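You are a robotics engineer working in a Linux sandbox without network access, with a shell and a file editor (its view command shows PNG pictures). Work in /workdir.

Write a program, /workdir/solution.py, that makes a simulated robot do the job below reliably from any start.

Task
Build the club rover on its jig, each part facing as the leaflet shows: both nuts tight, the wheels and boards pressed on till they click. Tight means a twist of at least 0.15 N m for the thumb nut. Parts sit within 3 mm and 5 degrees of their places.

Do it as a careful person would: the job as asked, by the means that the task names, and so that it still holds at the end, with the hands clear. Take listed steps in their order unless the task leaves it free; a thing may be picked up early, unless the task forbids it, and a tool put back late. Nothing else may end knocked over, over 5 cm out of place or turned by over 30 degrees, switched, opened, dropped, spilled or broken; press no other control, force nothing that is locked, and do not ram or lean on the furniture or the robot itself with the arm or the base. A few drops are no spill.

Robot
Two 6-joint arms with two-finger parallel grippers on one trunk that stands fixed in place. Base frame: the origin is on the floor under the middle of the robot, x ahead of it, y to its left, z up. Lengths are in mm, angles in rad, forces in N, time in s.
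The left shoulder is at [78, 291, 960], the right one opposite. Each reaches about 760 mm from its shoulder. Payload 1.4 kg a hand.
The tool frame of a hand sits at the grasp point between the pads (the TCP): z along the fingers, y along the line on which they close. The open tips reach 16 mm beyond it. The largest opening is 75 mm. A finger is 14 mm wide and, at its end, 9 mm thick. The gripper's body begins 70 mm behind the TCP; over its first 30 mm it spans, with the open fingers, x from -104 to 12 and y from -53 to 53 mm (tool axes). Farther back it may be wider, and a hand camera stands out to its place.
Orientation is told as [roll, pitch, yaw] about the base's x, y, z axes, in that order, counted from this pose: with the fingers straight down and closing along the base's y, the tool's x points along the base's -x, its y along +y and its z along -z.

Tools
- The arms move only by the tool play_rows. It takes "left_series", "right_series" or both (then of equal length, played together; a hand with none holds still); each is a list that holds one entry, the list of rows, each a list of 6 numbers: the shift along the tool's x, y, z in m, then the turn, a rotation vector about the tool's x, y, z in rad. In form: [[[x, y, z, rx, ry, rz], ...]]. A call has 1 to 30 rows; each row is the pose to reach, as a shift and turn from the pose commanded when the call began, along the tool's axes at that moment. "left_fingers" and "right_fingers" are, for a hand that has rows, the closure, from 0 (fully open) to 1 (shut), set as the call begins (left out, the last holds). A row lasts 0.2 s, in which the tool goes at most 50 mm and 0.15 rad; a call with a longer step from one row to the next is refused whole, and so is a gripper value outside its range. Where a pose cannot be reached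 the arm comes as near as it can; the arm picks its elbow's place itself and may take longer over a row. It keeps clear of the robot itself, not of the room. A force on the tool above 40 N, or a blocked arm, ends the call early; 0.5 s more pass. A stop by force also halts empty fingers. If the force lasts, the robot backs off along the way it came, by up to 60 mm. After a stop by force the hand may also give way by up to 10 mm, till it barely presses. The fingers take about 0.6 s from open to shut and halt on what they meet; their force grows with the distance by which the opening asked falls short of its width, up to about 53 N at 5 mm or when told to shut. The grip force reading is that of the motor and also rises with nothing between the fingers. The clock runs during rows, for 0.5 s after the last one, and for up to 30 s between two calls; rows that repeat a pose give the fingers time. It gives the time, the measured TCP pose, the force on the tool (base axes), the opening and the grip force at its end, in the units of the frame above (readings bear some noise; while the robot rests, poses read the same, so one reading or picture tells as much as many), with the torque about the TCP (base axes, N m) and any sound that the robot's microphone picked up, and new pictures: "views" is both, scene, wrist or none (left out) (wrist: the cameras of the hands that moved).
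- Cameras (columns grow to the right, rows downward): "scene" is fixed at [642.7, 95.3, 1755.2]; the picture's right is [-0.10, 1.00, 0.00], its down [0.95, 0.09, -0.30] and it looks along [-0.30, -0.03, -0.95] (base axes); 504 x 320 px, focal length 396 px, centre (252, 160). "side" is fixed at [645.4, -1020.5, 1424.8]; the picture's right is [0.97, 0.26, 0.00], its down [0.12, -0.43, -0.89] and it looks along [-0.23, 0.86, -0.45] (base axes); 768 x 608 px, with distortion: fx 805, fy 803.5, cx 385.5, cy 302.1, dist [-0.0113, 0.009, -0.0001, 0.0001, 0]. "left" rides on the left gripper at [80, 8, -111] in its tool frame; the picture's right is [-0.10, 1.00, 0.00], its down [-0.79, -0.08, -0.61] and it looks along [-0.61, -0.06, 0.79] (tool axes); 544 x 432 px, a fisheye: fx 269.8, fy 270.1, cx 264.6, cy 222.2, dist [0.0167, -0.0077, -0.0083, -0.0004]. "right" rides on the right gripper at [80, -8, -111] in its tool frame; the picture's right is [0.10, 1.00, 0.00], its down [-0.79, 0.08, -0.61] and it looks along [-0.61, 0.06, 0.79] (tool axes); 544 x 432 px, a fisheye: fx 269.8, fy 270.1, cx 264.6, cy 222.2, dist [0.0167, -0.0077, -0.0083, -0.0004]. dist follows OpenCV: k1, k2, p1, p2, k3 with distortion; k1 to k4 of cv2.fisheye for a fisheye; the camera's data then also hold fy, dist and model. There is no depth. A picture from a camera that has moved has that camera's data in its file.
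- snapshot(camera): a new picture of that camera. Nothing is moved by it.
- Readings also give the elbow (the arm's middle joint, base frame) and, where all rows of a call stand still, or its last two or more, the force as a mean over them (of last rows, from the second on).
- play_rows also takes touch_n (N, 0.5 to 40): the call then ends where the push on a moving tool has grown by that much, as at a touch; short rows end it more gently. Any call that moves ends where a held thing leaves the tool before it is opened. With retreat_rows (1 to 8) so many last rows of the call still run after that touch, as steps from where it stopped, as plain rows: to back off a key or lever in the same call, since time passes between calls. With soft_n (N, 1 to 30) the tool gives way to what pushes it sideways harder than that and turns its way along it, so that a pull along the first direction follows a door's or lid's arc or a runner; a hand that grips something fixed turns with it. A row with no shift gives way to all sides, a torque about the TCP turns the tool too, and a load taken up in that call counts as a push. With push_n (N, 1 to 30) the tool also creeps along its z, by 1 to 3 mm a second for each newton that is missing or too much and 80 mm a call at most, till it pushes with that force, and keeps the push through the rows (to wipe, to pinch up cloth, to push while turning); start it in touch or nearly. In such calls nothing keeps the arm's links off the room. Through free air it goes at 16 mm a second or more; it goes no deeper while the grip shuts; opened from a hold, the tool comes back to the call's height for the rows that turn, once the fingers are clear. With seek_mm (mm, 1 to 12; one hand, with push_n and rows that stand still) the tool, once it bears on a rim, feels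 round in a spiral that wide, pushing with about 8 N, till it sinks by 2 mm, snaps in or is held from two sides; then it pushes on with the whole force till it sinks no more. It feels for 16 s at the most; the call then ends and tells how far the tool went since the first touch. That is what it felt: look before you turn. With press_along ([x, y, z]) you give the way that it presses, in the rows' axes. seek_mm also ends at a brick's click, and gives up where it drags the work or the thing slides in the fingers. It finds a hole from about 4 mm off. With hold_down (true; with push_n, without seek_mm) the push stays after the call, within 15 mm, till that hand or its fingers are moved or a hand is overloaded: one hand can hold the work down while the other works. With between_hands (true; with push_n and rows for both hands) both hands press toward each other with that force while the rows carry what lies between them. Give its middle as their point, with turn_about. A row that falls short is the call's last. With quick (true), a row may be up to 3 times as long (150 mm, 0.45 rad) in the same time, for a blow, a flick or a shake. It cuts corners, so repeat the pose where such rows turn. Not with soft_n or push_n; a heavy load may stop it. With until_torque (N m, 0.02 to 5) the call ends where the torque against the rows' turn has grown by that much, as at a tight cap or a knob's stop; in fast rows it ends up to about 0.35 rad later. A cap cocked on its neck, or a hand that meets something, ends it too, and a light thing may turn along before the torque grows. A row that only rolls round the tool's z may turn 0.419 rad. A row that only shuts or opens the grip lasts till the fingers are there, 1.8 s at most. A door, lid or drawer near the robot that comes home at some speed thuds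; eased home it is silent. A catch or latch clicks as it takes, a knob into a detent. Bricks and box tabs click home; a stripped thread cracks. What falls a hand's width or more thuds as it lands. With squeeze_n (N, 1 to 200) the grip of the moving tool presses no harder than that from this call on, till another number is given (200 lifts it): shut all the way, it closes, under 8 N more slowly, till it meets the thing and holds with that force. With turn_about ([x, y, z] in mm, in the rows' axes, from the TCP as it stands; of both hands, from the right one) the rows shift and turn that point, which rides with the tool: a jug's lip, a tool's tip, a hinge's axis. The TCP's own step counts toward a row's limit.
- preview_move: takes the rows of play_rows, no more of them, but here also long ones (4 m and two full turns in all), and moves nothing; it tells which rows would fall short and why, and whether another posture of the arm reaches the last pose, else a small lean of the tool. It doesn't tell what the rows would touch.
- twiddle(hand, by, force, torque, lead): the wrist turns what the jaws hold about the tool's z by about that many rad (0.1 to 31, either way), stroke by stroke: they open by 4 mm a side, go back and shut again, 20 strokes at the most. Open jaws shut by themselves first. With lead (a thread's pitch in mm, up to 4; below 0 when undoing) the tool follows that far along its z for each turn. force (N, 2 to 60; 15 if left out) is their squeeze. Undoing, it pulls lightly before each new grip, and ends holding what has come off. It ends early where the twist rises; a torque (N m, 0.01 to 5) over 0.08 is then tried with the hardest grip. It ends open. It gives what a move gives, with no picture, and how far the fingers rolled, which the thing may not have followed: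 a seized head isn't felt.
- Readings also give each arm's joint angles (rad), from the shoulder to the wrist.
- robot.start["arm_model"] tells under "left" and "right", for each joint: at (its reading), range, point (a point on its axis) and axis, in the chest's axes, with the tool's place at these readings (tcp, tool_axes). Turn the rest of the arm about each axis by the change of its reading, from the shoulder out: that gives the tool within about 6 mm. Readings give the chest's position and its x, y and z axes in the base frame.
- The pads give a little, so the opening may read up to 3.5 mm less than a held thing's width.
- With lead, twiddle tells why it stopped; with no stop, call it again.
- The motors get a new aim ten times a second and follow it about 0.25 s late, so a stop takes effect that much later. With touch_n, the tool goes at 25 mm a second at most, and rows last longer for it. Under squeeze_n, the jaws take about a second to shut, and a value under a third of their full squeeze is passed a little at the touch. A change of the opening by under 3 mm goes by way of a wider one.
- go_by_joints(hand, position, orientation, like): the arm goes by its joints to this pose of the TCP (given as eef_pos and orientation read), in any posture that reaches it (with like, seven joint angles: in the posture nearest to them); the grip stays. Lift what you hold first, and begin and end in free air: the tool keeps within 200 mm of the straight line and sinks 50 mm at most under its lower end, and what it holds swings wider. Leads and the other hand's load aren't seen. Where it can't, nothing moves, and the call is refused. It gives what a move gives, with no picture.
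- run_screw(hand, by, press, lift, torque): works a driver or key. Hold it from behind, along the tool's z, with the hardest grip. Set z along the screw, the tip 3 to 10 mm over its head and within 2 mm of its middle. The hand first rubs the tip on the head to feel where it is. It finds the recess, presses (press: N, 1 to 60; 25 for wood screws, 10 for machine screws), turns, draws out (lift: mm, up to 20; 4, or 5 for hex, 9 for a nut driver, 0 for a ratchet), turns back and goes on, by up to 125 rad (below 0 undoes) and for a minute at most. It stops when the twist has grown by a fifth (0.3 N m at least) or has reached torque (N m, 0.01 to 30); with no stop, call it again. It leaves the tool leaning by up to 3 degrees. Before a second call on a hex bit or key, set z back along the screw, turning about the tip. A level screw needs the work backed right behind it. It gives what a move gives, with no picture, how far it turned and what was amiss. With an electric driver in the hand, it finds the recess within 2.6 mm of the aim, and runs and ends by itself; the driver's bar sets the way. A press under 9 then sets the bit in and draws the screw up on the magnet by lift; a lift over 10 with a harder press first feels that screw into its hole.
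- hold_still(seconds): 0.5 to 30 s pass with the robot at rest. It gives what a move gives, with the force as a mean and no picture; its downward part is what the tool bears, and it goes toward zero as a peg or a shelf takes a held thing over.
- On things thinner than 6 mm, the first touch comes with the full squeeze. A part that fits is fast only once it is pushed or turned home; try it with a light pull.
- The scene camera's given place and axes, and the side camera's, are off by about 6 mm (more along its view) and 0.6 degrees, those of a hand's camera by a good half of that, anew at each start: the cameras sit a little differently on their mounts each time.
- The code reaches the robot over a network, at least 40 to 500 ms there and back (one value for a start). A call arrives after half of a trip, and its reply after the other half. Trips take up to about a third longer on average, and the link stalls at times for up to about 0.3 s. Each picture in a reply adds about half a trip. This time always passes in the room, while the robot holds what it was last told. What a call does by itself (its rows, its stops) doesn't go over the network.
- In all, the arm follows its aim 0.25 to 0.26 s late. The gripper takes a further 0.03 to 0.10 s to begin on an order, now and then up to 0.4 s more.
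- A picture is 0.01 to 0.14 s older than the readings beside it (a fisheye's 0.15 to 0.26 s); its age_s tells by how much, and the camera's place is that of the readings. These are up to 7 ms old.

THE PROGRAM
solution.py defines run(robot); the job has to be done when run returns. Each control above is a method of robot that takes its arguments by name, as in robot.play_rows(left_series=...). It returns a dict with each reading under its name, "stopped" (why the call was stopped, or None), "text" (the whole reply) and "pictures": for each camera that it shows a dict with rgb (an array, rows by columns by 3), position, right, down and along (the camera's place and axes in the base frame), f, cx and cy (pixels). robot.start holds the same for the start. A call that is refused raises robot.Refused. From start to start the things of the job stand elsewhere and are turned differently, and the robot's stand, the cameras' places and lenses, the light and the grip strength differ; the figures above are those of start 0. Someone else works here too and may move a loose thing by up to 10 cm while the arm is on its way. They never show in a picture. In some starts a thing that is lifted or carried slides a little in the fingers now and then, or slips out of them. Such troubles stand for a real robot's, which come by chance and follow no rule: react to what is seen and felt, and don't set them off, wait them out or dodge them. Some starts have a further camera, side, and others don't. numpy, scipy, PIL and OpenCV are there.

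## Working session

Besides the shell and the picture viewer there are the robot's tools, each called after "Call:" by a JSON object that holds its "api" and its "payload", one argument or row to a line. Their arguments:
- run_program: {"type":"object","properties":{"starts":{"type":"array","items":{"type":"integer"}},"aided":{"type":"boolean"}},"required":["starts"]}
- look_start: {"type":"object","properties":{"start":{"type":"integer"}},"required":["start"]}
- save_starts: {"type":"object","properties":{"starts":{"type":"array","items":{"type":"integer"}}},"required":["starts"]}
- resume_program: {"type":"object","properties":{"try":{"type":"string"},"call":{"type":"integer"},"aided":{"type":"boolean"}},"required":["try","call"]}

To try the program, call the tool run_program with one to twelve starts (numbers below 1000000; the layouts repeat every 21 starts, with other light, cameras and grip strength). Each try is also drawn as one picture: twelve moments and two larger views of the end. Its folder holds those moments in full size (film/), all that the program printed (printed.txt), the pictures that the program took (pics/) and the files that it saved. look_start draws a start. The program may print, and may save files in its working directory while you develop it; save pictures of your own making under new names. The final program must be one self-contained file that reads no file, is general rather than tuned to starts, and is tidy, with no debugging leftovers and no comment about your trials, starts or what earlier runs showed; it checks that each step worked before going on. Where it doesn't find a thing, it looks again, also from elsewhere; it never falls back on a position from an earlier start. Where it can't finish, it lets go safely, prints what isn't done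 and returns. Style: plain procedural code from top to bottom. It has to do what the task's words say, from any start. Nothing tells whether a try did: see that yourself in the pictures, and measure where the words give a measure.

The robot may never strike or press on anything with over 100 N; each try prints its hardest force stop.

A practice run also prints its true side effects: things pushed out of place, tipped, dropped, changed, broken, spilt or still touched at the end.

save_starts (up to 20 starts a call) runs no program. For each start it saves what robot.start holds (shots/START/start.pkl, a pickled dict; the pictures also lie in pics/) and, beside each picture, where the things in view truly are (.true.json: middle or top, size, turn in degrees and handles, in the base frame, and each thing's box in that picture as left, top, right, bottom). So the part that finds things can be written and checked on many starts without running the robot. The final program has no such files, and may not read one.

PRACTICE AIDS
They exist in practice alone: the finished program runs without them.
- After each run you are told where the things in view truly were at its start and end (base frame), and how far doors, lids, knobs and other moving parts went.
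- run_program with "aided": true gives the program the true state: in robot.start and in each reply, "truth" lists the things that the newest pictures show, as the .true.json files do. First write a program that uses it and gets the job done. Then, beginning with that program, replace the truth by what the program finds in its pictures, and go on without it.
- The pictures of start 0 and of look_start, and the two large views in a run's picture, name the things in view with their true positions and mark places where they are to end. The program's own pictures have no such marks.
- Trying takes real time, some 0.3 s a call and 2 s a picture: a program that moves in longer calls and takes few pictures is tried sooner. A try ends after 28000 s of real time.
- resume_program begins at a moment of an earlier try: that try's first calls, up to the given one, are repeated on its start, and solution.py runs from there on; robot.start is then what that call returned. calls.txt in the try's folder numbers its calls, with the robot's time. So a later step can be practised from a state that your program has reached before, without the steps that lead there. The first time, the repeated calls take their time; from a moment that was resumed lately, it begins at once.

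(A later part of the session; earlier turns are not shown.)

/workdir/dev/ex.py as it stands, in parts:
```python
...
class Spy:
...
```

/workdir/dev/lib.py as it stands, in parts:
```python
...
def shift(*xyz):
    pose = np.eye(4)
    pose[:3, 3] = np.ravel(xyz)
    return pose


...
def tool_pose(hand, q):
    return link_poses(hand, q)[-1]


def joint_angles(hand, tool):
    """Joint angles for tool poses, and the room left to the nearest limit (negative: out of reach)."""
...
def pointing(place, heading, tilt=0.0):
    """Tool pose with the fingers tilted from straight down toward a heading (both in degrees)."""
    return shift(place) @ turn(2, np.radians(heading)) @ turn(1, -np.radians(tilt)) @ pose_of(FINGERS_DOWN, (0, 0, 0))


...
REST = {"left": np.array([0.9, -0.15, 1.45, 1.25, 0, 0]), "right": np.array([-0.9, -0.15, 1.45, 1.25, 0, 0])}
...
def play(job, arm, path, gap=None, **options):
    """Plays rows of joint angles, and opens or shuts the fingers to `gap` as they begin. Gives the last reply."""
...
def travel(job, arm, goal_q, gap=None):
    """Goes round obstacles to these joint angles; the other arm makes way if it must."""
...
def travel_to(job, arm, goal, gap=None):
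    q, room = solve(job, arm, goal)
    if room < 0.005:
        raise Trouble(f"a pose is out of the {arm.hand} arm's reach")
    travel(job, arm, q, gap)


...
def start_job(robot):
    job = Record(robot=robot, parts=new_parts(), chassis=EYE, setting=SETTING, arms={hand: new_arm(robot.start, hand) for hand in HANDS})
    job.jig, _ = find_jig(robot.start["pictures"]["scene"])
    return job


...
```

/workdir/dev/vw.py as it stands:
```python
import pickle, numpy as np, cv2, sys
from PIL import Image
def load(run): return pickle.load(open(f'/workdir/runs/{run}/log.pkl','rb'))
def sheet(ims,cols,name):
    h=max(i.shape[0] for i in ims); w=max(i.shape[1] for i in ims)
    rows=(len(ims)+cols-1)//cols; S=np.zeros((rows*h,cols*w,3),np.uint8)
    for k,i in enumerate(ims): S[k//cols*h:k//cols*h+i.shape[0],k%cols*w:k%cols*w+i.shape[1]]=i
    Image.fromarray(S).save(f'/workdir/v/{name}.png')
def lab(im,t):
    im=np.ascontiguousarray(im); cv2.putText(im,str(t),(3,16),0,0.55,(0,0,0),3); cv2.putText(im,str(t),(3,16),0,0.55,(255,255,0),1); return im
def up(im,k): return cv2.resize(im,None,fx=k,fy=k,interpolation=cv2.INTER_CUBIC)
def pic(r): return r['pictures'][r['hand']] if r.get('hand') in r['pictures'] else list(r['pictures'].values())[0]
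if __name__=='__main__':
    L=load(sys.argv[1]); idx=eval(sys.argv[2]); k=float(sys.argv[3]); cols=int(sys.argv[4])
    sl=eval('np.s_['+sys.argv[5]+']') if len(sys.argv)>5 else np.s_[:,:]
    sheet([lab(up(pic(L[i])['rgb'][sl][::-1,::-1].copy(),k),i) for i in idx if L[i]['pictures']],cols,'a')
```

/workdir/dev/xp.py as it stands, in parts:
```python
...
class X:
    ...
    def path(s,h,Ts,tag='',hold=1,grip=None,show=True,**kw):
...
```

Call:
{"api": "run_program", "payload": {
  "starts": [19,11],
  "aided": true
}}

```text
start 19: the program ran to its end; ended at 121 s after 77 calls; force stops 0; side effects: none; picture: runs/018_start19/film.png
truly, at the start (base frame, mm): battery holder middle [569.0, 185.0, 760.0], turned -67.0 degrees; gear motor middle [351.0, 336.0, 761.0], turned 80.0 degrees; gear motor middle [351.0, 23.0, 761.0], turned 99.0 degrees; motor clamp middle [346.0, 440.0, 762.0], turned -90.0 degrees; thumb nut middle [430.0, 324.0, 757.0], turned 31.0 degrees; thumb nut middle [384.0, 550.0, 749.0], turned 176.0 degrees; drive wheel middle [490.0, 340.0, 778.0], turned 180.0 degrees; drive wheel middle [490.0, 20.0, 778.0], turned 0.0 degrees; controller board middle [486.0, -80.0, 772.0], turned -90.0 degrees; line sensor middle [311.0, -178.0, 762.0], turned 133.0 degrees; sonar module middle [612.0, -113.0, 748.0], turned 102.0 degrees; rover chassis middle [425.0, 180.0, 787.0], turned -90.0 degrees; green work board middle [416.0, 180.0, 757.0], turned -90.0 degrees; knurled nut middle [519.0, -245.0, 757.0], turned 180.0 degrees; rover leaflet middle [712.0, 201.0, 873.0], turned -90.0 degrees
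truly, at the end (base frame, mm): battery holder middle [569.0, 185.0, 760.0], turned -67.0 degrees; gear motor middle [351.0, 336.0, 761.0], turned 79.0 degrees; gear motor middle [351.0, 23.0, 761.0], turned 100.0 degrees; motor clamp middle [481.0, 179.0, 800.0], turned 90.0 degrees; thumb nut middle [430.0, 324.0, 757.0], turned 31.0 degrees; thumb nut middle [384.0, 550.0, 749.0], turned 175.0 degrees; drive wheel middle [490.0, 340.0, 778.0], turned 180.0 degrees; drive wheel middle [490.0, 20.0, 778.0], turned 0.0 degrees; controller board middle [486.0, -80.0, 772.0], turned -90.0 degrees; line sensor middle [335.0, 179.0, 780.0], turned -89.0 degrees; sonar module middle [612.0, -113.0, 748.0], turned 102.0 degrees; rover chassis middle [425.0, 180.0, 787.0], turned -90.0 degrees; green work board middle [416.0, 180.0, 757.0], turned -90.0 degrees; rover leaflet middle [712.0, 201.0, 873.0], turned -90.0 degrees; red banana plug middle [520.0, 560.0, 746.0], turned 94.0 degrees
61 [ 0.5 -1.4 -1.1]; clamp 0.51 [-0.6 -0.9  0.6]; left thumb nut 0.62 [-0.5 -1.4  0.4]; right thumb nut 0.65 [-0.7 -0.7 -0.7]; left wheel 0.62 [-1.  -0.9 -0.6]; right wheel 0.71 [ 0.9 -0.7 -0.6]; controller 0.62 [ 0.9 -0.2 -0.7]; line sensor 0.59 [ 0.8 -1.3  1.5]; sonar 0.52 [ 1.1 -1.5 -1.5]; 
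CKPT 0 18 t 33.8
no direct battery holder
CKPT 1 18 t 33.8
no direct left motor
CKPT 2 18 t 33.8
no direct right motor
CKPT 3 18 t 33.8
## clamp left cY t2@56 cY t0@0 [-0.  0.  8.]
pick clamp left 0.56 [-0.2 -0.2 -0.1]
 gap 20.7 22
 grip 0.59 76 [ 0.7 -0.2  1. ] [ 0. -1. -0.]
 grip 0.51 190 [-0.1 -0.5  0.7] [ 0.7 -0.6  0.1]
 chassis [ 0. -0.  0.  0. -0.  0.]
 lined True [ 0.1 -0.1 13.  -0.1 -0.  -0.1] 67.7
   feed [-0.1  0.1  0. ] 13.0 1.7
   feed [-0.6  0.4  0. ] 10.6 2.8
   feed [-0.7  0.3  0. ] 6.5 2.1
   feed [-0.1 -0.   0. ] 2.7 1.8
   feed [-0.   0.2  0. ] 0.3 3.0
   feed [ 0.3 -0.1  0. ] -0.8 3.2
 grip 0.57 157 [-0.2  0.6  0.4] [0.4 0.1 0. ]
 seen [-0.1  0.3 -1.3 -0.5  0.1 -0.1]
 end 0.65 [ 0.2  0.2 -0.6  0.  -0.1  0. ]
CKPT 4 42 t 76.2
no direct controller
CKPT c 42 t 76.2
## line sensor right cY t30@45 cY t30@-180 [-26.    0.    1.5]
pick line sensor right 0.65 [ 0.1 -0.4  0.5]
 gap 28.0 28.7
 grip 0.51 177 [ 1.4  0.2 -1.1] [ 1.  -2.7 -0.7]
 grip 0.51 177 [ 0.   0.  -0.1] [ 0.3  0.  -0.1]
 chassis [-0.1  0.1 -0.1  0.  -0.   0.1]
 lined False [-0.8  0.9  8.5  0.   0.1  0. ] 105.8
   feed [ 0.8 -0.9  0. ] 8.5 3.2
   feed [ 0.1 -0.5  0. ] 2.8 1.0
   >> 61 ['heard: snap']
   feed [0.5 0.  0. ] -0.2 1.5
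 grip 0.52 176 [ 0.1 -0.1 -0.1] [ 0.1  0.  -0. ]
 seen [ 1.1 -0.2 -0.3  0.1  0.1 -0.3]
CKPT pline 62 t 107.5
  press [-1.8 -0.3  0.7  0.1  0.2 -0.3] 6.7 [-1.29  1.61  0.6 ]
   >> 64 ['heard: pop']
  press [-1.5  0.5  0.2  0.3  0.3  0. ] 11.2 [-1.69  1.71  3.3 ]
  press [-1.3  0.9 -0.1  0.1  0.3 -0. ] 15.9 [ 1.79 -1.51  4.7 ]
  press [-1.9  0.9 -0.6  0.2  0.5  0. ] 20.4 [ 1.3  -0.81  4.9 ]
  press [-2.3  0.9 -0.8  0.3  0.6  0.1] 25.2 [-2.49  1.81  6.8 ]
   >> 68 ['heard: snap']
  press [-2.1  0.6 -1.4  0.3  0.7  0.1] 29.6 [ 1.69 -3.11  7.8 ]
  press [-2.5 -0.1 -1.9  0.   0.3  0. ] 34.1 [10.68 -5.15  7.9 ]
  press [-2.1  0.6 -1.5  0.1  0.7 -0.1] 39.5 [-4.69  3.22 10.6 ]
  press [-2.   0.7 -2.4  0.1  0.7 -0.1] 43.6 [ 2.6  -1.11 11.8 ]
  press [-2.3  0.5 -2.3  0.1  0.7 -0.1] 48.7 [ 1.3  -1.11 12.9 ]
 grip 0.52 176 [ 0.  -0.  -0.1] [-0.   0.3  0.1]
 seen [ 0.   0.2 -1.4  0.1  0.4 -0. ]
   >> 74 ['heard: pop']
 end 0.61 [ 1.9 -0.   3.6  0.2 -0.7  1. ]
CKPT l 77 t 120.7

start 11: the program ran to its end; ended at 271 s after 227 calls; force stops 0; side effects: none; picture: runs/018_start11/film.png
truly, at the start (base frame, mm): battery holder middle [544.0, 262.0, 760.0], turned 85.0 degrees; gear motor middle [451.0, 136.0, 761.0], turned 85.0 degrees; gear motor middle [450.0, -177.0, 761.0], turned 95.0 degrees; motor clamp middle [446.0, 240.0, 762.0], turned -90.0 degrees; thumb nut middle [395.0, 314.0, 757.0], turned 9.0 degrees; thumb nut middle [390.0, 72.0, 757.0], turned 83.0 degrees; drive wheel middle [590.0, 140.0, 778.0], turned 180.0 degrees; drive wheel middle [590.0, -180.0, 778.0], turned 0.0 degrees; controller board middle [537.0, -370.0, 762.0], turned 54.0 degrees; line sensor middle [345.0, -249.0, 752.0], turned -97.0 degrees; sonar module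 middle [421.0, -313.0, 758.0], turned 86.0 degrees; knurled nut middle [619.0, -445.0, 757.0], turned 180.0 degrees; yellow banana plug middle [620.0, 464.0, 746.0], turned 91.0 degrees; yellow banana plug middle [620.0, 424.0, 746.0], turned -95.0 degrees; black banana plug middle [620.0, 488.0, 746.0], turned 112.0 degrees; red banana plug middle [620.0, 400.0, 746.0], turned 117.0 degrees
truly, at the end (base frame, mm): battery holder middle [572.0, -20.0, 784.0], turned 89.0 degrees; gear motor middle [572.0, 33.0, 788.0], turned -180.0 degrees; gear motor middle [571.0, -73.0, 785.0], turned 95.0 degrees; motor clamp middle [580.0, -21.0, 803.0], turned -90.0 degrees; thumb nut middle [395.0, 314.0, 757.0], turned 9.0 degrees; thumb nut middle [390.0, 72.0, 757.0], turned 83.0 degrees; drive wheel middle [590.0, 140.0, 778.0], turned 180.0 degrees; drive wheel middle [590.0, -180.0, 778.0], turned 0.0 degrees; controller board middle [537.0, -370.0, 762.0], turned 54.0 degrees; line sensor middle [435.0, -20.0, 779.0], turned -90.0 degrees; sonar module middle [421.0, -313.0, 758.0], turned 86.0 degrees; rover chassis middle [525.0, -20.0, 787.0], turned -90.0 degrees; green work board middle [516.0, -20.0, 757.0], turned -90.0 degrees; rover leaflet middle [800.0, -29.0, 873.0], turned -88.0 degrees; brown mailer front wall middle [564.0, -20.0, 436.0], turned to 0.0 degrees (shut 90.0, open 0.0); red banana plug middle [620.0, 360.0, 746.0], turned 94.0 degrees
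truly, parts that move: brown mailer front wall turns from 90 (shut) to 0 (open) degrees: 0 at the start, 0 to 0 on the way, 0 at the end
] [ 0.3 -0.1 -0.2]
 seen [ 1.  -0.6  3.9 -0.1 -0.5  0. ]
 end 0.57 [ 0.1 -2.  -0.5  0.4 -2.7 -0.4]
CKPT 3 147 t 174.5
## clamp right cY t45@179 cY t45@-180 [20.5  0.   8.5]
pick clamp right 0.52 [ 0.1  0.  -0.1]
 gap 20.7 22
 grip 0.43 69 [-2.   0.   1.4] [-0.  -0.3  0.5]
 grip 0.52 135 [-0.1  1.9 -0.8] [-0.9  0.   0.5]
 chassis [-0.   0.6  0.1  0.  -0.  -0. ]
 lined True [ 0.1 -0.4 13.5 -0.   0.   0.1] 202.3
   feed [-0.1  0.4  0. ] 13.5 -5.9
   feed [-0.   0.4  0. ] 11.7 -4.1
   feed [-0.  -2.1  0. ] 13.5 1.1
   feed [-0.3 -2.   0. ] 11.2 2.3
   feed [ 0.7 -2.7  0. ] 10.9 5.6
 grip 0.52 135 [-0.2 -1.5  1.7] [-0.3 -0.2 -0.4]
 seen [-1.9  2.5 11.7  0.7  0.6  0.5]
 lined True [ 0.3  0.4 12.4  0.  -0.2 -0.2] 212.9
   feed [-0.3 -0.4  0. ] 12.4 -6.8
   feed [-0.4 -1.1  0. ] 10.8 -5.0
   feed [ 0.4 -0.2  0. ] 6.5 -5.8
   feed [-0.1 -0.5  0. ] 4.1 -4.7
   feed [ 0.1 -0.9  0. ] 5.5 0.2
   feed [0.3 0.1 0. ] 0.1 -1.6
 grip 0.58 136 [-0.  -0.3 -0.1] [ 0.2 -0.2  0.3]
 seen [-0.1 -1.   0.4  0.2  0.4 -0.1]
 end 0.64 [ 0.3 -0.6  1.6  3.7  1.5 -0.1]
CKPT 4 187 t 222.5
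no direct controller
CKPT c 187 t 222.5
## line sensor right cY t5@172 cY t5@180 [ 1.  0. 10.]
pick line sensor right 0.57 [ 0.5 -0.5 -0.7]
 gap 27.7 28.7
 grip 0.6 179 [-2.2 -0.6  0.9] [-1.8 -0.5  1.3]
 grip 0.51 354 [-0.3  2.1  1.2] [-1.  -0.5  0. ]
 chassis [-0.   0.1  0.   0.  -0.1 -0.3]
 lined True [-0.4 -0.5  7.7  0.   0.1  0.1] 252.0
   feed [0.4 0.5 0. ] 7.7 -0.6
   feed [ 1.5 -1.1  0. ] 6.4 1.6
   feed [ 1.3 -0.3  0. ] 4.2 3.0
   feed [ 0.1 -0.6  0. ] 2.0 4.2
   >> 208 ['heard: snap']
   feed [ 0.3 -0.4  0. ] -1.4 3.8
 grip 0.55 362 [-0.1 -2.  -0.3] [ 0.9 -0.1 -0.1]
 seen [ 0.1 -0.  -1.3  0.8  0.1 -0.3]
CKPT pline 210 t 255.5
  press [-0.2  1.7 -1.9  0.8  0.1 -0.2] 7.9 [ 4.98 -6.71  2.5 ]
  press [ 0.   2.  -2.3  0.6 -0.1 -0.3] 12.5 [ 6.98 -7.62  4.  ]
  press [-0.6  1.6 -2.2  0.5 -0.  -0.2] 17.6 [ 0.3 -1.2  5.1]
  press [-0.7  1.6 -3.   0.4 -0.  -0.2] 21.8 [ 7.08 -9.62  6.4 ]
  press [-0.5  2.1 -3.3  0.5 -0.  -0.3] 26.5 [ 3.69 -4.31 10.2 ]
  press [-1.2  1.6 -3.4  0.5 -0.  -0.1] 31.4 [ 0.1  0.2 11.7]
  press [-0.7  1.2 -3.9  0.5  0.2  0. ] 36.0 [-1.7  0.2 10.8]
  press [-0.2  1.7 -4.4  0.5  0.2 -0.1] 40.5 [ 0.89 -2.8  13.4 ]
  press [-0.3  1.6 -4.7  0.5  0.1  0. ] 45.1 [ 1.29 -2.3  15.5 ]
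  press [ 0.1  2.2 -4.9  0.2  0.1 -0.1] 49.9 [ 0.2 -0.6 18.6]
 grip 0.55 362 [ 0.3 -0.1 -0.8] [ 0.5  0.2 -0.1]
 seen [ 0.4  0.3 -1.9  0.8 -0.  -0. ]
 end 0.57 [-0.   0.4  0.6  0.9  0.4 -0.3]
CKPT l 227 t 270.2
```

```bash
cd /workdir; sed -n 4,95p runs/018_start11/printed.txt | cut -c1-110
```

```text
CKPT 0 18 t 33.0
## battery holder left cX t34@88 cX t35@90 [  0.  -23.9  13.3]
pick battery holder left 0.65 [ 0.5 -0.1 -1.3]
 gap 30.6 32.0
 grip 0.46 188 [-0.4  0.1 -0.3] [ 0.   0.1 -1. ]
 grip 0.5 314 [-1.3 -0.   0.4] [ 0.4 -0.  -0.5]
 chassis [-0.1  0.   0.   0.  -0.   0.1]
 lined False [ 0.1  1.4  8.9  0.2 -0.2 -0.1] 65.2
   feed [-0.1 -1.4  0. ] 8.9 -3.3
   feed [-1.3  0.6  0. ] 4.8 -3.8
   feed [-0.5  0.7  0. ] 3.7 -1.4
   feed [-0.4  0.4  0. ] 2.2 0.6
   feed [-0.3 -0.5  0. ] 1.6 3.2
   feed [ 0.2 -0.8  0. ] 1.6 5.8
 grip 0.5 267 [0.7 0.1 0.3] [ 0.3 -0.1 -0.1]
 seen [ 0.3  0.2  1.6  0.3 -0.4  0.1]
 end 0.56 [ 0.2 -0.5  0.1  0.2 -2.  -1. ]
CKPT 1 48 t 74.1
## left motor left cX t48@90 cX t45@90 [  0.  -23.5 -11.5]
pick left motor left 0.51 [-0.2 -1.3 -0. ]
 gap 17.6 18.8
 grip 0.3 68 [-0.7 -0.  -0.8] [-0.3  2.1  0.2]
 grip 0.43 195 [-1.  -0.3  1.6] [ 1.3 -0.6  0.9]
 chassis [-0.1  0.2  0.1  0.1 -0.  -0. ]
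 lined True [-0.5  0.2  6.7 -0.2  0.2  0.1] 92.7
   feed [ 0.5 -0.2  0. ] 6.7 -0.9
   feed [-0.5 -2.4  0. ] 5.4 1.4
   feed [-1.8 -3.   0. ] 4.6 4.0
   feed [-2.3 -2.6  0. ] 4.4 7.3
 grip 0.44 163 [ 1.5 -0.  -0.2] [ 0.7 -0.8  0.7]
 seen [ 2.1  2.7  4.4  1.5 -0.2 -0.8]
 lined True [-0.1 -0.5  7.4 -0.  -0.   0.1] 103.4
   feed [0.1 0.5 0. ] 7.4 -4.7
   feed [-1.1 -0.4  0. ] 7.8 -0.8
   feed [-1.6 -2.7  0. ] 7.7 2.6
   feed [-2.7 -1.1  0. ] 4.4 2.9
   feed [-0.4 -2.9  0. ] 4.2 6.1
 grip 0.43 164 [ 0.  -0.1  0.1] [ 0.9 -0.4  0.9]
 seen [ 3.5  2.4  4.8  1.1 -0.4 -1.2]
 lined True [ 0.3  0.4  6.4  0.  -0.1 -0.4] 110.5
   feed [-0.3 -0.4  0. ] 6.4 -1.3
   feed [-0.  -0.8  0. ] 6.4 2.2
   feed [-0.4 -0.5  0. ] 5.6 4.8
   feed [-0.9 -2.1  0. ] 5.3 8.1
 grip 0.41 176 [-1.  -0.1 -0.6] [0.6 1.5 0.3]
 seen [ 2.3  2.7  5.9 -1.  -0.5 -0.5]
 end 0.45 [ 0.3  0.2  2.2  5.9 -0.8 -1.2]
CKPT 2 95 t 118.9
## right motor right cX t32@92 cX t30@90 [  0.  -21.   13.4]
pick right motor right 0.62 [ 0.1 -0.9 -0.7]
 gap 18.0 18.8
 grip 0.43 144 [-0.2 -0.2  0.1] [0.5 1.3 0.5]
 grip 0.45 273 [ 0.2 -0.1 -1. ] [-0.3  0.3 -0.1]
 chassis [-0.1  0.4  0.1  0.1 -0.   0.1]
 lined True [ 0.1  0.6  8.3  0.1 -0.   0.2] 145.3
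   feed [-0.1 -0.6  0. ] 8.3 -5.4
   feed [ 0.1 -0.8  0. ] 7.1 -3.1
   feed [0.7 0.2 0. ] 4.8 -1.9
   feed [ 0.  -1.1  0. ] 4.8 1.6
   feed [-0.2 -1.3  0. ] 4.4 4.7
   feed [-0.9 -1.9  0. ] 4.1 7.9
 grip 0.44 258 [0.3 0.  0.5] [-0.2 -0.2  0.2]
 seen [-1.1  0.7  4.1  0.7  0.2  0. ]
 lined True [-0.1 -0.3  6.4  0.1  0.1  0. ] 157.0
   feed [0.1 0.3 0. ] 6.4 -2.3
   feed [-1.   1.1  0. ] 3.3 -1.9
   feed [-0.1  0.5  0. ] 3.0 1.3
   feed [-0.1  0.4  0. ] 3.1 4.9
   feed [-0.   0.4  0. ] 2.7 8.0
 grip 0.44 255 [-0.  -0.1 -0.1] [-0.3  0.1  0.3]
 seen [-0.9 -1.   3.7  0.   0.6  0. ]
 lined True [ 0.3 -0.5  5.9 -0.1 -0.   0. ] 166.3
   feed [-0.3  0.5  0. ] 5.9 -2.2
   feed [-0.8  1.2  0. ] 4.1 -0.5
   feed [-1.4  0.3  0. ] 4.6 3.5
   feed [-0.5  1.1  0. ] 3.3 5.7
 grip 0.42 260 [0.  0.  0.2] [ 0.3 -0.1 -0.2]
 seen [ 1.  -0.6  3.9 -0.1 -0.5  0. ]
 end 0.57 [ 0.1 -2.  -0.5  0.4 -2.7 -0.4]
CKPT 3 147 t 174.5
## clamp right cY t45@179 cY t45@-180 [20.5  0.   8.5]
pick clamp right 0.52 [ 0.1  0.  -0.1]
 gap 20.7 22
 grip 0.43 69 [-2.   0.   1.4] [-0.  -0.3  0.5]
 grip 0.52 135 [-0.1  1.9 -0.8] [-0.9  0.   0.5]
 chassis [-0.   0.6  0.1  0.  -0.  -0. ]
 lined True [ 0.1 -0.4 13.5 -0.   0.   0.1] 202.3
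   feed [-0.1  0.4  0. ] 13.5 -5.9
   feed [-0.   0.4  0. ] 11.7 -4.1
   feed [-0.  -2.1  0. ] 13.5 1.1
   feed [-0.3 -2.   0. ] 11.2 2.3
   feed [ 0.7 -2.7  0. ] 10.9 5.6
```

```bash
cd /workdir; for r in 007_start11 008_start13 009_start11; do echo "== $r"; cat runs/$r/solution.py | cut -c1-220 | head -40; done; head -c 3500 runs/009_start11/printed.txt
```

```text
== 007_start11
import sys; sys.path.insert(0,'/workdir/dev')
from xp import *
def run(robot):
    x=X(robot)
    x.swing('right',tool([330,-220,1000],45,20),'a',show=False)
    x.swing('left',tool([330,220,1000],-45,20),'a',show=False)
    R=tool([400,-40,1000],90,30)
    x.swing('right',tool([400,-90,1000],80,35),'a')
    k=0
    for T in [tool([400,40,990],-90,0),tool([400,60,990],-40,0),tool([400,60,990],0,0),tool([420,60,990],40,0),tool([400,40,1020],-60,40),tool([400,40,1000],-90,50),tool([420,60,1000],0,50),tool([400,70,950],-30,10)]:
        x.swing('left',T,'g',grip=[0,.6,0,.6][k%4],hold=4,views='wrist'); k+=1
        x.snap('right','right','g')
    for g in(0,.25,.5,.75,.9,1):
        x.path('left',[x.cmd['left']],'gap',grip=g,hold=4,views='wrist')
    x.save()
== 008_start13
import sys; sys.path.insert(0,'/workdir/dev')
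from xp import *
def run(robot):
    x=X(robot)
    x.swing('right',tool([330,-220,1000],45,20),'a',show=False)
    x.swing('left',tool([330,220,1000],-45,20),'a',show=False)
    x.swing('right',tool([400,-60,1000],85,40),'a')
    k=0
    for T in [tool([410,75,890],0,0),tool([410,85,890],-45,10),tool([410,90,890],-90,20),tool([410,90,890],50,10),tool([410,110,880],0,0),tool([480,150,850],0,0),tool([480,110,900],-20,50)]:
        x.swing('left',T,'g',grip=.3,hold=4,views='wrist'); k+=1
        x.snap('right','right','g')
        if k in(1,6): x.snap('right','side','g')
    x.save()
== 009_start11
import sys; sys.path.insert(0,'/workdir/dev')
from xp import *
def run(robot):
    x=X(robot); h='right'
    x.swing('left',tool([250,480,1000],40,0),'park',show=False)
    T=tool([520,-20,870],0,35)
    x.swing(h,T,'go')
    q0=ik(h,T)[0]
    for j,d in((0,.001),(1,.002),(2,.002),(3,.003),(4,.003),(5,.004)):
        q=q0.copy(); out=[]
        for s in [1]*9+[-1]*18+[1]*9:
            q[j]+=s*d
            r=x.path(h,[fk(h,q)],f'j{j}',hold=1,show=False)
            out.append((q[j]-q0[j],ik(h,pose(r,h))[0][j]-q0[j]))
        o=np.array(out)*1000; print(j,' '.join(f'{a:.0f}:{b:.1f}' for a,b in o))
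    for k in range(3):
        x.note(robot.hold_still(seconds=3),h,'wait')
    T=tool([440,-150,790],0,20)
    x.swing(h,tr(0,0,60)@T,'go',grip=1); x.line(h,T,'down')
    A=x.cmd[h].copy()
    x.line(h,tr(0,0,-40)@T,'touch',step=3,touch_n=6,hold=0)
    x.cmd[h]=pose(x.rep,h)
    x.path(h,[x.cmd[h]],'still',hold=3)
    x.line(h,tr(0,0,20)@x.cmd[h],'up')
    r=robot.go_by_joints(hand=h,position=A[:3,3].tolist(),orientation=Rot.from_matrix(A[:3,:3]@DOWN).as_euler('xyz').tolist()); x.cmd[h]=A; x.note(r,h,'joints')
    x.line(h,tr(0,0,-20)@T,'down')
    for k in range(10): x.line(h,tr(0,0,-2)@x.cmd[h],'press',hold=2)
    x.save()
2 go right t 7.1 p [516.7 -16.5 867.9] err [-3.3  3.5 -2.1] dq [ 8.11  3.87 -0.95  4.17 -2.12  1.59] F [-2.0, -1.4, -0.3] gap 75.0 None []
0 1:7.4 2:6.6 3:7.7 4:7.7 5:7.3 6:7.3 7:9.2 8:9.2 9:9.1 8:9.1 7:9.2 6:8.4 5:7.2 4:7.1 3:6.1 2:6.1 1:4.9 0:4.9 -1:4.0 -2:4.6 -3:1.5 -4:1.5 -5:0.6 -6:-2.6 -7:-2.7 -8:-4.6 -9:-4.3 -8:-4.3 -7:-3.7 -6:-4.0 -5:-4.0 -4:-1.8 -3:-0.7 -2:-0.7 -1:-0.3 0:0.1
1 2:1.1 4:1.2 6:1.6 8:1.6 10:1.7 12:8.0 14:10.3 16:13.1 18:16.1 16:16.1 14:15.8 12:15.8 10:15.8 8:15.2 6:12.8 4:11.5 2:10.3 0:10.2 -2:6.8 -4:6.8 -6:2.2 -8:0.3 -10:1.8 -12:-1.7 -14:-2.5 -16:-1.5 -18:-10.6 -16:-11.4 -14:-11.5 -12:-10.2 -10:-12.0 -8:-11.7 -6:-9.1 -4:-9.0 -2:-9.2 0:-4.2
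2 2:-0.9 4:8.9 6:8.5 8:9.5 10:18.9 12:18.9 14:15.8 16:16.1 18:23.9 16:23.9 14:23.0 12:14.1 10:13.5 8:6.8 6:5.6 4:3.0 2:-7.1 0:-4.8 -2:-5.7 -4:-10.7 -6:-13.8 -8:-13.8 -10:-18.7 -12:-13.8 -14:-16.5 -16:-25.3 -18:-19.2 -16:-15.4 -14:-12.4 -12:-10.9 -10:-0.4 -8:-3.7 -6:-2.0 -4:-1.0 -2:6.5 0:4.8
3 3:-5.8 6:-6.5 9:-1.6 12:2.6 15:4.5 18:6.8 21:7.4 24:24.7 27:26.0 24:23.8 21:25.5 18:29.4 15:28.2 12:26.0 9:13.6 6:10.5 3:12.3 0:8.6 -3:7.0 -6:-5.0 -9:-2.3 -12:2.2 -15:-13.4 -18:-12.3 -21:-12.6 -24:-27.6 -27:-22.5 -24:-22.4 -21:-28.1 -18:-24.6 -15:-21.0 -12:-21.9 -9:-16.1 -6:-3.3 -3:-3.1 0:-7.6
4 3:0.0 6:2.5 9:2.5 12:15.3 15:15.0 18:14.7 21:16.5 24:15.8 27:22.8 24:23.0 21:23.0 18:18.6 15:18.6 12:18.1 9:14.5 6:14.5 3:5.9 0:8.2 -3:8.8 -6:8.8 -9:-0.7 -12:-0.7 -15:-14.3 -18:-12.9 -21:-12.7 -24:-12.7 -27:-22.2 -24:-22.2 -21:-21.3 -18:-21.3 -15:-21.9 -12:-17.1 -9:-14.5 -6:-15.1 -3:-3.4 0:-3.4
5 4:2.4 8:5.8 12:6.9 16:13.0 20:12.3 24:21.9 28:21.7 32:27.4 36:27.4 32:27.4 28:27.4 24:27.2 20:27.2 16:15.9 12:17.0 8:16.1 4:8.6 0:8.0 -4:2.9 -8:-3.9 -12:-5.5 -16:-10.6 -20:-10.6 -24:-18.3 -28:-18.3 -32:-25.4 -36:-25.7 -32:-26.6 -28:-27.0 -24:-26.3 -20:-22.0 -16:-15.2 -12:-15.2 -8:-9.3 -4:-8.8 0:-9.3
219 wait right t 236.3 p [519.4 -20.  868.4] err [-0.6 -0.  -1.6] dq [ 1.3   3.38 -0.62  0.74  0.12 -9.28] F [0.6, -0.4, -0.3] gap 75.0 None []
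220 wait right t 239.9 p [519.4 -20.  868.4] err [-0.6 -0.  -1.6] dq [ 1.3   3.38 -0.62  0.74  0.12 -9.28] F [-1.4, 1.5, 0.5] gap 75.0 None []
221 wait right t 243.7 p [519.4 -20.  868.4] err [-0.6 -0.  -1.6] dq [ 1.3   3.38 -0.62  0.74  0.12 -9.28] F [0.2, -0.1, 0.6] gap 75.0 None []
222 go right t 245.6 p [ 439.3 -152.   848.4] err [-0.7 -2.  -1.6] dq [-3.1   4.3  -0.92  5.2   2.39  1.95] F [2.9, 1.9, -0.7] gap 0.0 None []
223 down right t 247.1 p [ 441.9 -149.5  792.6] err [1.9 0.5 2.6] dq [ 0.27 -2.62 -7.33  5.72  2.83  2.51] F [-3.4, -0.9, 2.8] gap 0.0 None []
224 touch right t 248.5 p [ 441.3 -149.6  791.7] err [ 1.3  0.4 41.7] dq [  1.39 -98.8  -35.18 130.63   5.06   3.68] F [3.8, 0.2, -0.6] gap 0.0 stopped in row 4 (right hand): the force on the tool changed by as much as was asked; the commanded pose now lies on the row's line, as far along as the tool got ["stopped in row 4 (right hand): the force on the tool changed by as much as was asked; the commanded pose now lies on the row's line, as far along as the tool got"]
225 still right t 249.9 p [ 441.3 -149.5  791.7] err [0.  0.1 0. ] dq [ 0.12 -0.    0.05 -0.42 -0.93 -2.75] F [0.1, -0.4, 0.0] gap 0.0 None []
226 up right t 250.9 p [ 438.5 -150.3  806.9] err [-2.8 -0.7 -4.8] dq [ 0.1   8.9   5.69 -2.71 -2.8  -2.12] F [-2.5, -1.0, -0.6] gap 0.0 None []
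227 joints right t 251.8 p [ 441.8 -149.8  793.4] err [1.8 0.2 3.4] dq [-0.33 -8.6   0.06 -1.32  2.26  0.27] F [4.5, 2.4, -0.3] gap 0.0 None []
228 down right t 252
```

```bash
cd /workdir; cat > solution.py <<'E'
import sys; sys.path.insert(0,'/workdir/dev')
from ex import *
def run(robot):
    job=start_job(Spy(robot)); arm=job.arms['right']; rng=np.random.default_rng(1); log=[]
    for a in job.arms.values(): travel(job,a,REST[a.hand])
    travel_to(job,arm,pointing((46,25,880),90,35),30); q0=joint_angles('right',arm.aim)[0]
    def go(style,rows):
        c0=joint_angles('right',arm.aim)[0]; b=arm.q.copy(); r=play(job,arm,rows); log.append((style,c0,np.array(rows[-1]),b,arm.q.copy(),r['time_s']))
    W=np.array([.5,1,1,1.3,1.3,1.3])
    for k in range(24):
        c=joint_angles('right',arm.aim)[0]; q=c.copy(); q[k//4]+=(1,1,-1,-1)[k%4]*.008; go('D',[q])
    for style in 'ABCEF':
        for k in range(22):
            c=joint_angles('right',arm.aim)[0]; q=q0+rng.uniform(-.008,.008,6)*W
            if style=='A': rows=[q]
            if style=='B': rows=list(np.linspace(c,q,9)[1:])
            if style=='C': rows=[q+(-1)**n*a*W for n,a in enumerate(np.linspace(.016,0,9))]
            if style=='E': rows=[q+a*W for a in(.02,.02,.015,.01,.005,0)]
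            if style=='F': rows=[q+a*W for a in(.02,.02,.01,.006,.004,.003,.002,.001,0)]
            go(style,rows)
    pickle.dump(log,open('log.pkl','wb'))
E
```

```text
(no output)
```

Call:
{"api": "run_program", "payload": {
  "starts": [11,8]
}}

```text
start 11: the program ran to its end; ended at 251 s after 139 calls; force stops 0; side effects: none; picture: runs/019_start11/film.png
truly, at the start (base frame, mm): battery holder middle [544.0, 262.0, 760.0], turned 85.0 degrees; gear motor middle [451.0, 136.0, 761.0], turned 85.0 degrees; gear motor middle [450.0, -177.0, 761.0], turned 95.0 degrees; motor clamp middle [446.0, 240.0, 762.0], turned -90.0 degrees; thumb nut middle [395.0, 314.0, 757.0], turned 9.0 degrees; thumb nut middle [390.0, 72.0, 757.0], turned 83.0 degrees; drive wheel middle [590.0, 140.0, 778.0], turned 180.0 degrees; drive wheel middle [590.0, -180.0, 778.0], turned 0.0 degrees; controller board middle [537.0, -370.0, 762.0], turned 54.0 degrees; line sensor middle [345.0, -249.0, 752.0], turned -97.0 degrees; sonar module middle [421.0, -313.0, 758.0], turned 86.0 degrees; knurled nut middle [619.0, -445.0, 757.0], turned 180.0 degrees; yellow banana plug middle [620.0, 464.0, 746.0], turned 91.0 degrees; yellow banana plug middle [620.0, 424.0, 746.0], turned -95.0 degrees; black banana plug middle [620.0, 488.0, 746.0], turned 112.0 degrees; red banana plug middle [620.0, 400.0, 746.0], turned 117.0 degrees
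truly, at the end (base frame, mm): battery holder middle [544.0, 262.0, 760.0], turned 85.0 degrees; gear motor middle [451.0, 136.0, 761.0], turned 85.0 degrees; gear motor middle [450.0, -177.0, 761.0], turned 95.0 degrees; motor clamp middle [446.0, 240.0, 762.0], turned -90.0 degrees; thumb nut middle [395.0, 314.0, 757.0], turned 9.0 degrees; thumb nut middle [390.0, 72.0, 757.0], turned 83.0 degrees; drive wheel middle [590.0, 140.0, 778.0], turned 180.0 degrees; drive wheel middle [590.0, -180.0, 778.0], turned 0.0 degrees; controller board middle [537.0, -370.0, 762.0], turned 54.0 degrees; line sensor middle [345.0, -249.0, 752.0], turned -97.0 degrees; sonar module middle [421.0, -313.0, 758.0], turned 86.0 degrees; rover chassis middle [525.0, -20.0, 787.0], turned -90.0 degrees; green work board middle [516.0, -20.0, 757.0], turned -90.0 degrees; rover leaflet middle [800.0, -29.0, 873.0], turned -88.0 degrees; knurled nut middle [619.0, -445.0, 757.0], turned 180.0 degrees; red banana plug middle [620.0, 360.0, 746.0], turned 94.0 degrees

start 8: the program ran to its end; ended at 242 s after 139 calls; force stops 0; side effects: none; picture: runs/019_start8/film.png
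truly, at the start (base frame, mm): battery holder middle [580.0, 316.0, 760.0], turned 104.0 degrees; gear motor middle [451.0, 136.0, 761.0], turned 82.0 degrees; gear motor middle [450.0, -177.0, 761.0], turned 98.0 degrees; motor clamp middle [446.0, 240.0, 762.0], turned -90.0 degrees; thumb nut middle [569.0, 190.0, 757.0], turned 106.0 degrees; thumb nut middle [351.0, -31.0, 749.0], turned 53.0 degrees; drive wheel middle [590.0, 140.0, 778.0], turned 180.0 degrees; drive wheel middle [590.0, -180.0, 778.0], turned 0.0 degrees; controller board middle [475.0, -347.0, 766.0], turned -1.0 degrees; line sensor middle [333.0, -285.0, 754.0], turned -103.0 degrees; sonar module middle [689.0, -141.0, 748.0], turned 93.0 degrees; knurled nut middle [619.0, -445.0, 757.0], turned 180.0 degrees; yellow banana plug middle [620.0, 464.0, 746.0], turned 91.0 degrees; black banana plug middle [620.0, 488.0, 746.0], turned 112.0 degrees; yellow banana plug middle [620.0, 424.0, 746.0], turned -95.0 degrees; red banana plug middle [620.0, 400.0, 746.0], turned 117.0 degrees
truly, at the end (base frame, mm): battery holder middle [580.0, 316.0, 760.0], turned 104.0 degrees; gear motor middle [451.0, 136.0, 761.0], turned 82.0 degrees; gear motor middle [450.0, -177.0, 761.0], turned 98.0 degrees; motor clamp middle [446.0, 240.0, 762.0], turned -90.0 degrees; thumb nut middle [569.0, 190.0, 757.0], turned 106.0 degrees; thumb nut middle [351.0, -31.0, 749.0], turned 53.0 degrees; drive wheel middle [590.0, 140.0, 778.0], turned 180.0 degrees; drive wheel middle [590.0, -180.0, 778.0], turned 0.0 degrees; controller board middle [475.0, -347.0, 766.0], turned -1.0 degrees; line sensor middle [333.0, -285.0, 754.0], turned -103.0 degrees; sonar module middle [689.0, -141.0, 748.0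], turned 93.0 degrees; rover chassis middle [525.0, -20.0, 787.0], turned -90.0 degrees; green work board middle [516.0, -20.0, 757.0], turned -90.0 degrees; rover leaflet middle [804.0, -3.0, 873.0], turned -91.0 degrees; knurled nut middle [619.0, -445.0, 757.0], turned 180.0 degrees; red banana plug middle [620.0, 360.0, 746.0], turned 94.0 degrees
```

```bash
cd /workdir/dev; python3 - <<'E'
import pickle,numpy as np
np.set_printoptions(precision=1,suppress=True,linewidth=200)
for s in(11,8):
    L=pickle.load(open(f'../runs/019_start{s}/log.pkl','rb'))
    print(s)
    for st,c0,c,b,a,t in L[:24]: print((c-c0)*1e3,' moved',(a-b)*1e3,' err',(a-c)*1e3)
    for st in 'ABCEF':
        E=np.array([(l[4]-l[2])*1e3 for l in L if l[0]==st]); D=np.array([np.sign(l[2]-l[1]) for l in L if l[0]==st])
        print(st,'mean',E.mean(0),'sd',E.std(0),'lead',(E*D).mean(0),'resid',(E-D*(E*D).mean(0)).std(0))
E
```

```text
11
[8. 0. 0. 0. 0. 0.]  moved [ 5.2  5.4 -6.8  4.   5.6  0.8]  err [ 0.  -0.3 -1.3  2.9 -1.8  3. ]
[8. 0. 0. 0. 0. 0.]  moved [ 8.1  3.  -0.1 -3.  -0.3  0.9]  err [ 0.2  2.6 -1.4 -0.1 -2.1  3.9]
[-8.  0.  0.  0.  0.  0.]  moved [-6.7 -3.8  3.6 -2.1 -0.1 -2. ]  err [ 1.5 -1.1  2.2 -2.2 -2.2  1.9]
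[-8.  0.  0.  0.  0.  0.]  moved [-7.9 -1.2  8.9 -3.2  0.  -2. ]  err [ 1.5 -2.4 11.2 -5.4 -2.2 -0.1]
[0. 8. 0. 0. 0. 0.]  moved [ 0.5  2.5  0.9 -1.6  1.7  0.9]  err [ 2.1 -7.8 12.1 -7.  -0.5  0.9]
[0. 8. 0. 0. 0. 0.]  moved [  0.8  10.9 -17.9  15.9  -0.2  -0.3]  err [ 2.9 -4.9 -5.8  9.  -0.7  0.6]
[ 0. -8.  0.  0.  0.  0.]  moved [-2.3 -1.6 -1.8 -1.2 -0.3  0.2]  err [ 0.6  1.4 -7.6  7.8 -1.   0.8]
[ 0. -8.  0.  0.  0.  0.]  moved [ 0.8 -2.2  6.7 -8.1  2.  -0.3]  err [ 1.4  7.2 -0.9 -0.3  1.   0.4]
[0. 0. 8. 0. 0. 0.]  moved [-0.5 -3.1 11.6 -4.4 -0.9  0.7]  err [ 0.9  4.1  2.7 -4.7  0.1  1.1]
[0. 0. 8. 0. 0. 0.]  moved [ 2.2 -3.5 14.8  1.9 -0.8 -0.6]  err [ 3.   0.5  9.5 -2.8 -0.8  0.5]
[ 0.  0. -8.  0.  0.  0.]  moved [  0.8   0.6 -15.1   3.4   0.3  -1.4]  err [ 3.9  1.1  2.4  0.6 -0.4 -0.8]
[ 0.  0. -8.  0.  0.  0.]  moved [ -5.5   2.5 -14.3   2.2  -3.7   0.4]  err [-1.6  3.7 -3.9  2.7 -4.1 -0.5]
[0. 0. 0. 8. 0. 0.]  moved [ 4.4 -3.7 14.7 -0.7  2.9  2.2]  err [ 2.8  0.  10.8 -5.9 -1.2  1.8]
[0. 0. 0. 8. 0. 0.]  moved [-2.4  0.8 -1.   9.7 -1.2 -1.1]  err [ 0.4  0.9  9.8 -4.2 -2.4  0.6]
[ 0.  0.  0. -8.  0.  0.]  moved [-0.6 -2.7 -4.9 -3.7  0.1 -1.7]  err [-0.2 -1.8  4.9  0.1 -2.3 -1.1]
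[ 0.  0.  0. -8.  0.  0.]  moved [ 3.   3.9 -0.9 -3.  -0.2  4.1]  err [ 2.8  2.1  4.1  5.1 -2.5  3. ]
[0. 0. 0. 0. 8. 0.]  moved [ 0.6 -1.9  3.1 -6.8 10.3 -1. ]  err [ 3.4  0.2  7.1 -1.7 -0.1  2.1]
[0. 0. 0. 0. 8. 0.]  moved [-3.4 -1.7 -0.7  1.2  2.4 -0.6]  err [-0.  -1.5  6.5 -0.5 -5.7  1.4]
[ 0.  0.  0.  0. -8.  0.]  moved [ 1.9  1.5 -1.8  1.5 -2.3 -0.6]  err [ 1.9  0.   4.7  1.  -0.   0.9]
[ 0.  0.  0.  0. -8.  0.]  moved [-0.9  0.  -0.2  0.2 -4.8  0.9]  err [1.  0.1 4.5 1.3 3.2 1.7]
[0. 0. 0. 0. 0. 8.]  moved [-1.5 -1.9 -3.   0.3 -0.1  3.3]  err [-0.5 -1.8  1.5  1.6  3.1 -3. ]
[0. 0. 0. 0. 0. 8.]  moved [ 1.5  0.8  1.8 -2.8 -0.5  2. ]  err [ 1.  -1.   3.3 -1.3  2.6 -8.9]
[ 0.  0.  0.  0.  0. -8.]  moved [-0.9  0.1  0.1  0.   0.6  1. ]  err [ 0.2 -0.9  3.4 -1.2  3.2  0.1]
[ 0.  0.  0.  0.  0. -8.]  moved [-0.1  1.8 -3.6  4.  -0.1 -6.9]  err [ 0.1  0.9 -0.1  2.8  3.1  1.2]
A mean [ 0.3  0.4  6.4 -4.3  1.   0.6] sd [1.2 4.7 7.8 5.4 3.4 2.7] lead [-0.3 -3.3 -0.3 -1.2 -2.5 -1.6] resid [1.1 3.3 7.8 5.2 2.5 2.3]
B mean [ 0.5 -0.4  6.5 -3.8  0.4  0.4] sd [1.2 3.8 5.6 5.1 4.4 3.6] lead [-0.4 -3.1  2.3 -3.5 -2.4 -2. ] resid [1.1 2.1 5.8 3.6 3.5 2.9]
C mean [ 0.5 -0.1  2.7 -2.5 -0.  -0.7] sd [1.3 4.5 7.4 5.6 1.9 2.4] lead [-0.2  2.2 -1.7 -1.1 -0.3 -0.6] resid [1.3 3.9 7.2 5.4 1.9 2.3]
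E mean [ 2.9  4.5  8.9 -2.4  4.7  3.9] sd [2.1 4.2 9.3 6.7 2.8 2.3] lead [-0.6 -0.9 -0.   1.7  1.2 -0. ] resid [1.9 4.  9.3 6.7 2.7 2.3]
F mean [ 2.6  6.7  2.5 -1.2  5.8  3.3] sd [1.4 3.2 4.9 5.  2.5 2.1] lead [-0.1 -0.8  0.1  0.5  0.9 -0.7] resid [1.4 3.1 4.9 4.9 2.4 1.8]
8
[8. 0. 0. 0. 0. 0.]  moved [ 6.7  3.5 -2.5 -1.3  4.4  1.3]  err [ -3.9 -13.3  13.2   0.4  -3.9   0.9]
[8. 0. 0. 0. 0. 0.]  moved [  5.8  -0.5   7.6 -10.3   2.8  -1.9]  err [ -6.1 -13.8  20.8  -9.9  -1.1  -1. ]
[-8.  0.  0.  0.  0.  0.]  moved [-2.3  0.5 -1.6 -0.1 -0.1  0.2]  err [ -0.4 -13.3  19.2 -10.   -1.2  -0.7]
[-8.  0.  0.  0.  0.  0.]  moved [-7.9  2.3 -1.2  0.6 -1.3 -0.2]  err [ -0.3 -11.   18.   -9.4  -2.5  -1. ]
[0. 8. 0. 0. 0. 0.]  moved [  4.8   7.1 -10.1   7.3   1.7  -1.5]  err [  4.5 -12.    7.8  -2.1  -0.8  -2.4]
[0. 8. 0. 0. 0. 0.]  moved [-4.2  9.9 -3.6  3.  -2.   0.7]  err [  0.3 -10.1   4.2   0.9  -2.8  -1.8]
[ 0. -8.  0.  0.  0.  0.]  moved [ 2.7 -0.4 -6.6  3.2  1.5 -1.2]  err [ 3.1 -2.5 -2.4  4.1 -1.3 -3. ]
[ 0. -8.  0.  0.  0.  0.]  moved [-2.3 -2.5  7.  -8.6 -1.7 -1.4]  err [ 0.8  3.   4.6 -4.6 -3.  -4.4]
[0. 0. 8. 0. 0. 0.]  moved [ 0.8 -2.9 10.1 -0.7  1.9  6.6]  err [ 1.6  0.1  6.7 -5.2 -1.1  2.2]
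[0. 0. 8. 0. 0. 0.]  moved [-2.2  0.6  4.8  1.4 -2.7 -0.8]  err [-0.6  0.7  3.4 -3.9 -3.8  1.4]
[ 0.  0. -8.  0.  0.  0.]  moved [ 5.2  1.1 -6.2  4.3  3.3  0.8]  err [ 4.6  1.8  5.2  0.5 -0.5  2.2]
[ 0.  0. -8.  0.  0.  0.]  moved [ -1.4   1.3 -20.3   7.4  -0.5  -0.2]  err [ 3.2  3.2 -7.1  7.9 -1.   2. ]
[0. 0. 0. 8. 0. 0.]  moved [-3.8 -1.  11.8 -3.1 -0.6 -0.2]  err [-0.6  2.2  4.7 -3.3 -1.6  1.8]
[0. 0. 0. 8. 0. 0.]  moved [ 1.6 -2.1  3.3  0.1  0.3  0. ]  err [  1.    0.    8.  -11.2  -1.3   1.8]
[ 0.  0.  0. -8.  0.  0.]  moved [ 0.2  2.  -9.5  5.7 -1.3 -0.3]  err [ 1.2  2.  -1.5  2.6 -2.6  1.5]
[ 0.  0.  0. -8.  0.  0.]  moved [  0.5  -2.6   5.8 -10.7   0.9  -0.8]  err [ 1.7 -0.6  4.3 -0.2 -1.7  0.7]
[0. 0. 0. 0. 8. 0.]  moved [-1.1  2.5 -3.2  1.4 11.4  2.6]  err [0.6 2.  1.1 1.2 1.6 3.3]
[0. 0. 0. 0. 8. 0.]  moved [ 3.7 -1.7  9.7 -7.4  8.8 -0.8]  err [ 4.3  0.3 10.8 -6.1  2.4  2.5]
[ 0.  0.  0.  0. -8.  0.]  moved [-1.2  0.9 -4.   5.7 -6.7  0.5]  err [ 3.1  1.2  6.8 -0.4  3.7  3. ]
[ 0.  0.  0.  0. -8.  0.]  moved [-1.4 -1.3  0.8 -0.3 -9.  -3.8]  err [ 1.8 -0.1  7.6 -0.7  2.7 -0.9]
[0. 0. 0. 0. 0. 8.]  moved [ 1.5 -0.7  1.7 -6.2  0.8  9.6]  err [ 3.2 -0.8  9.3 -6.9  3.5  0.7]
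[0. 0. 0. 0. 0. 8.]  moved [-1.8  1.8 -1.9  2.1 -0.6  8.1]  err [ 1.4  1.   7.3 -4.8  3.   0.8]
[ 0.  0.  0.  0.  0. -8.]  moved [ 1.1 -0.2  0.3 -0.4 -0.6 -8.2]  err [ 2.5  0.8  7.7 -5.3  2.4  0.7]
[ 0.  0.  0.  0.  0. -8.]  moved [-1.7 -0.3 -1.1  1.5  0.2 -5.5]  err [ 0.9  0.5  6.5 -3.8  2.5  3.2]
A mean [ 0.4 -3.5  9.4 -5.4  0.5  0.2] sd [2.2 4.3 5.6 5.2 2.7 2.3] lead [-0.6 -2.9 -0.3 -1.8 -1.5 -1.1] resid [2.1 2.8 5.6 4.6 2.3 2. ]
B mean [ 0.1  1.1  3.4 -1.5  0.3 -0.4] sd [1.4 4.2 6.  6.  4.3 2.8] lead [-0.7 -3.6  0.5 -2.5 -2.5 -1.8] resid [1.2 2.4 6.1 5.5 3.5 2.2]
C mean [-0.3 -0.9  5.5 -3.5 -0.2 -1.8] sd [2.  3.7 5.8 4.5 1.6 2.1] lead [-0.1  0.7  0.7 -0.3  0.4 -0.2] resid [2.  3.7 5.8 4.4 1.6 2.1]
E mean [2.6 7.7 1.1 4.1 6.3 3.7] sd [1.5 3.6 7.  5.4 2.3 2.7] lead [ 0.  -0.1 -0.5 -1.6  1.3  1.5] resid [1.5 3.6 7.  5.5 2.2 2.6]
F mean [2.1 6.1 0.8 2.1 5.7 1.9] sd [1.4 2.5 3.9 4.5 2.9 2.4] lead [-0.1 -0.8 -0.3 -1.2 -0.8  0.5] resid [1.4 2.3 3.9 4.4 2.8 2.4]
```

```bash
cd /workdir/dev; python3 - <<'E'
from dv import *
np.set_printoptions(precision=2,suppress=True,linewidth=200)
for s in(11,8):
    L=pickle.load(open(f'../runs/019_start{s}/log.pkl','rb'))
    P=lambda q:(tool_pose('right',q)@shift(0,0,10))[:3,3]
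    for st in 'DABCEF':
        E=np.array([P(l[4])-P(l[2]) for l in L if l[0]==st]); D=np.array([P(l[2])-P(l[3]) for l in L if l[0]==st])
        A=np.c_[np.ones(len(D)),D]; r=E-A@np.linalg.lstsq(A,E,rcond=None)[0]
        print(s,st,'mean',E.mean(0),'sd',E.std(0),'resid',r.std(0)*1.1,'succ diff',np.diff(E,axis=0).std(0)/1.41)
print(L[0][2])
E
```

```text
11 D mean [-1.09  0.33 -1.17] sd [0.86 0.73 1.71] resid [0.91 0.74 1.15] succ diff [0.73 0.54 1.33]
11 A mean [-0.65 -0.3  -2.01] sd [1.15 0.77 2.34] resid [0.81 0.58 1.09] succ diff [0.92 0.78 2.62]
11 B mean [-0.79 -0.14 -1.62] sd [0.71 0.73 1.92] resid [0.64 0.59 1.23] succ diff [0.71 0.63 1.86]
11 C mean [-0.22  0.16 -0.63] sd [0.71 0.56 1.85] resid [0.69 0.61 1.9 ] succ diff [0.82 0.52 1.67]
11 E mean [-2.34 -0.15 -5.17] sd [1.33 0.98 1.76] resid [1.39 0.94 1.85] succ diff [1.31 1.06 1.92]
11 F mean [-1.11  0.06 -4.25] sd [0.53 0.57 1.27] resid [0.47 0.62 1.35] succ diff [0.45 0.56 1.14]
8 D mean [-1.17  0.18 -0.81] sd [0.64 1.3  2.1 ] resid [0.6  1.07 1.04] succ diff [0.63 0.93 1.15]
8 A mean [-0.94 -0.34 -0.85] sd [0.93 1.18 2.4 ] resid [0.74 0.91 1.25] succ diff [0.77 1.14 2.59]
8 B mean [-0.59 -0.32 -1.59] sd [0.6  0.73 1.87] resid [0.58 0.54 1.07] succ diff [0.64 0.82 1.9 ]
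8 C mean [-0.46 -0.51 -1.06] sd [0.82 1.15 1.64] resid [0.88 1.13 1.69] succ diff [0.92 1.19 1.74]
8 E mean [-1.91 -0.47 -4.69] sd [0.73 0.88 1.12] resid [0.74 0.85 1.02] succ diff [0.7  0.71 1.21]
8 F mean [-1.22 -0.41 -3.62] sd [0.74 0.61 1.27] resid [0.77 0.65 1.16] succ diff [0.82 0.55 1.34]
[0.51 0.8  1.17 0.62 0.28 0.42]
```

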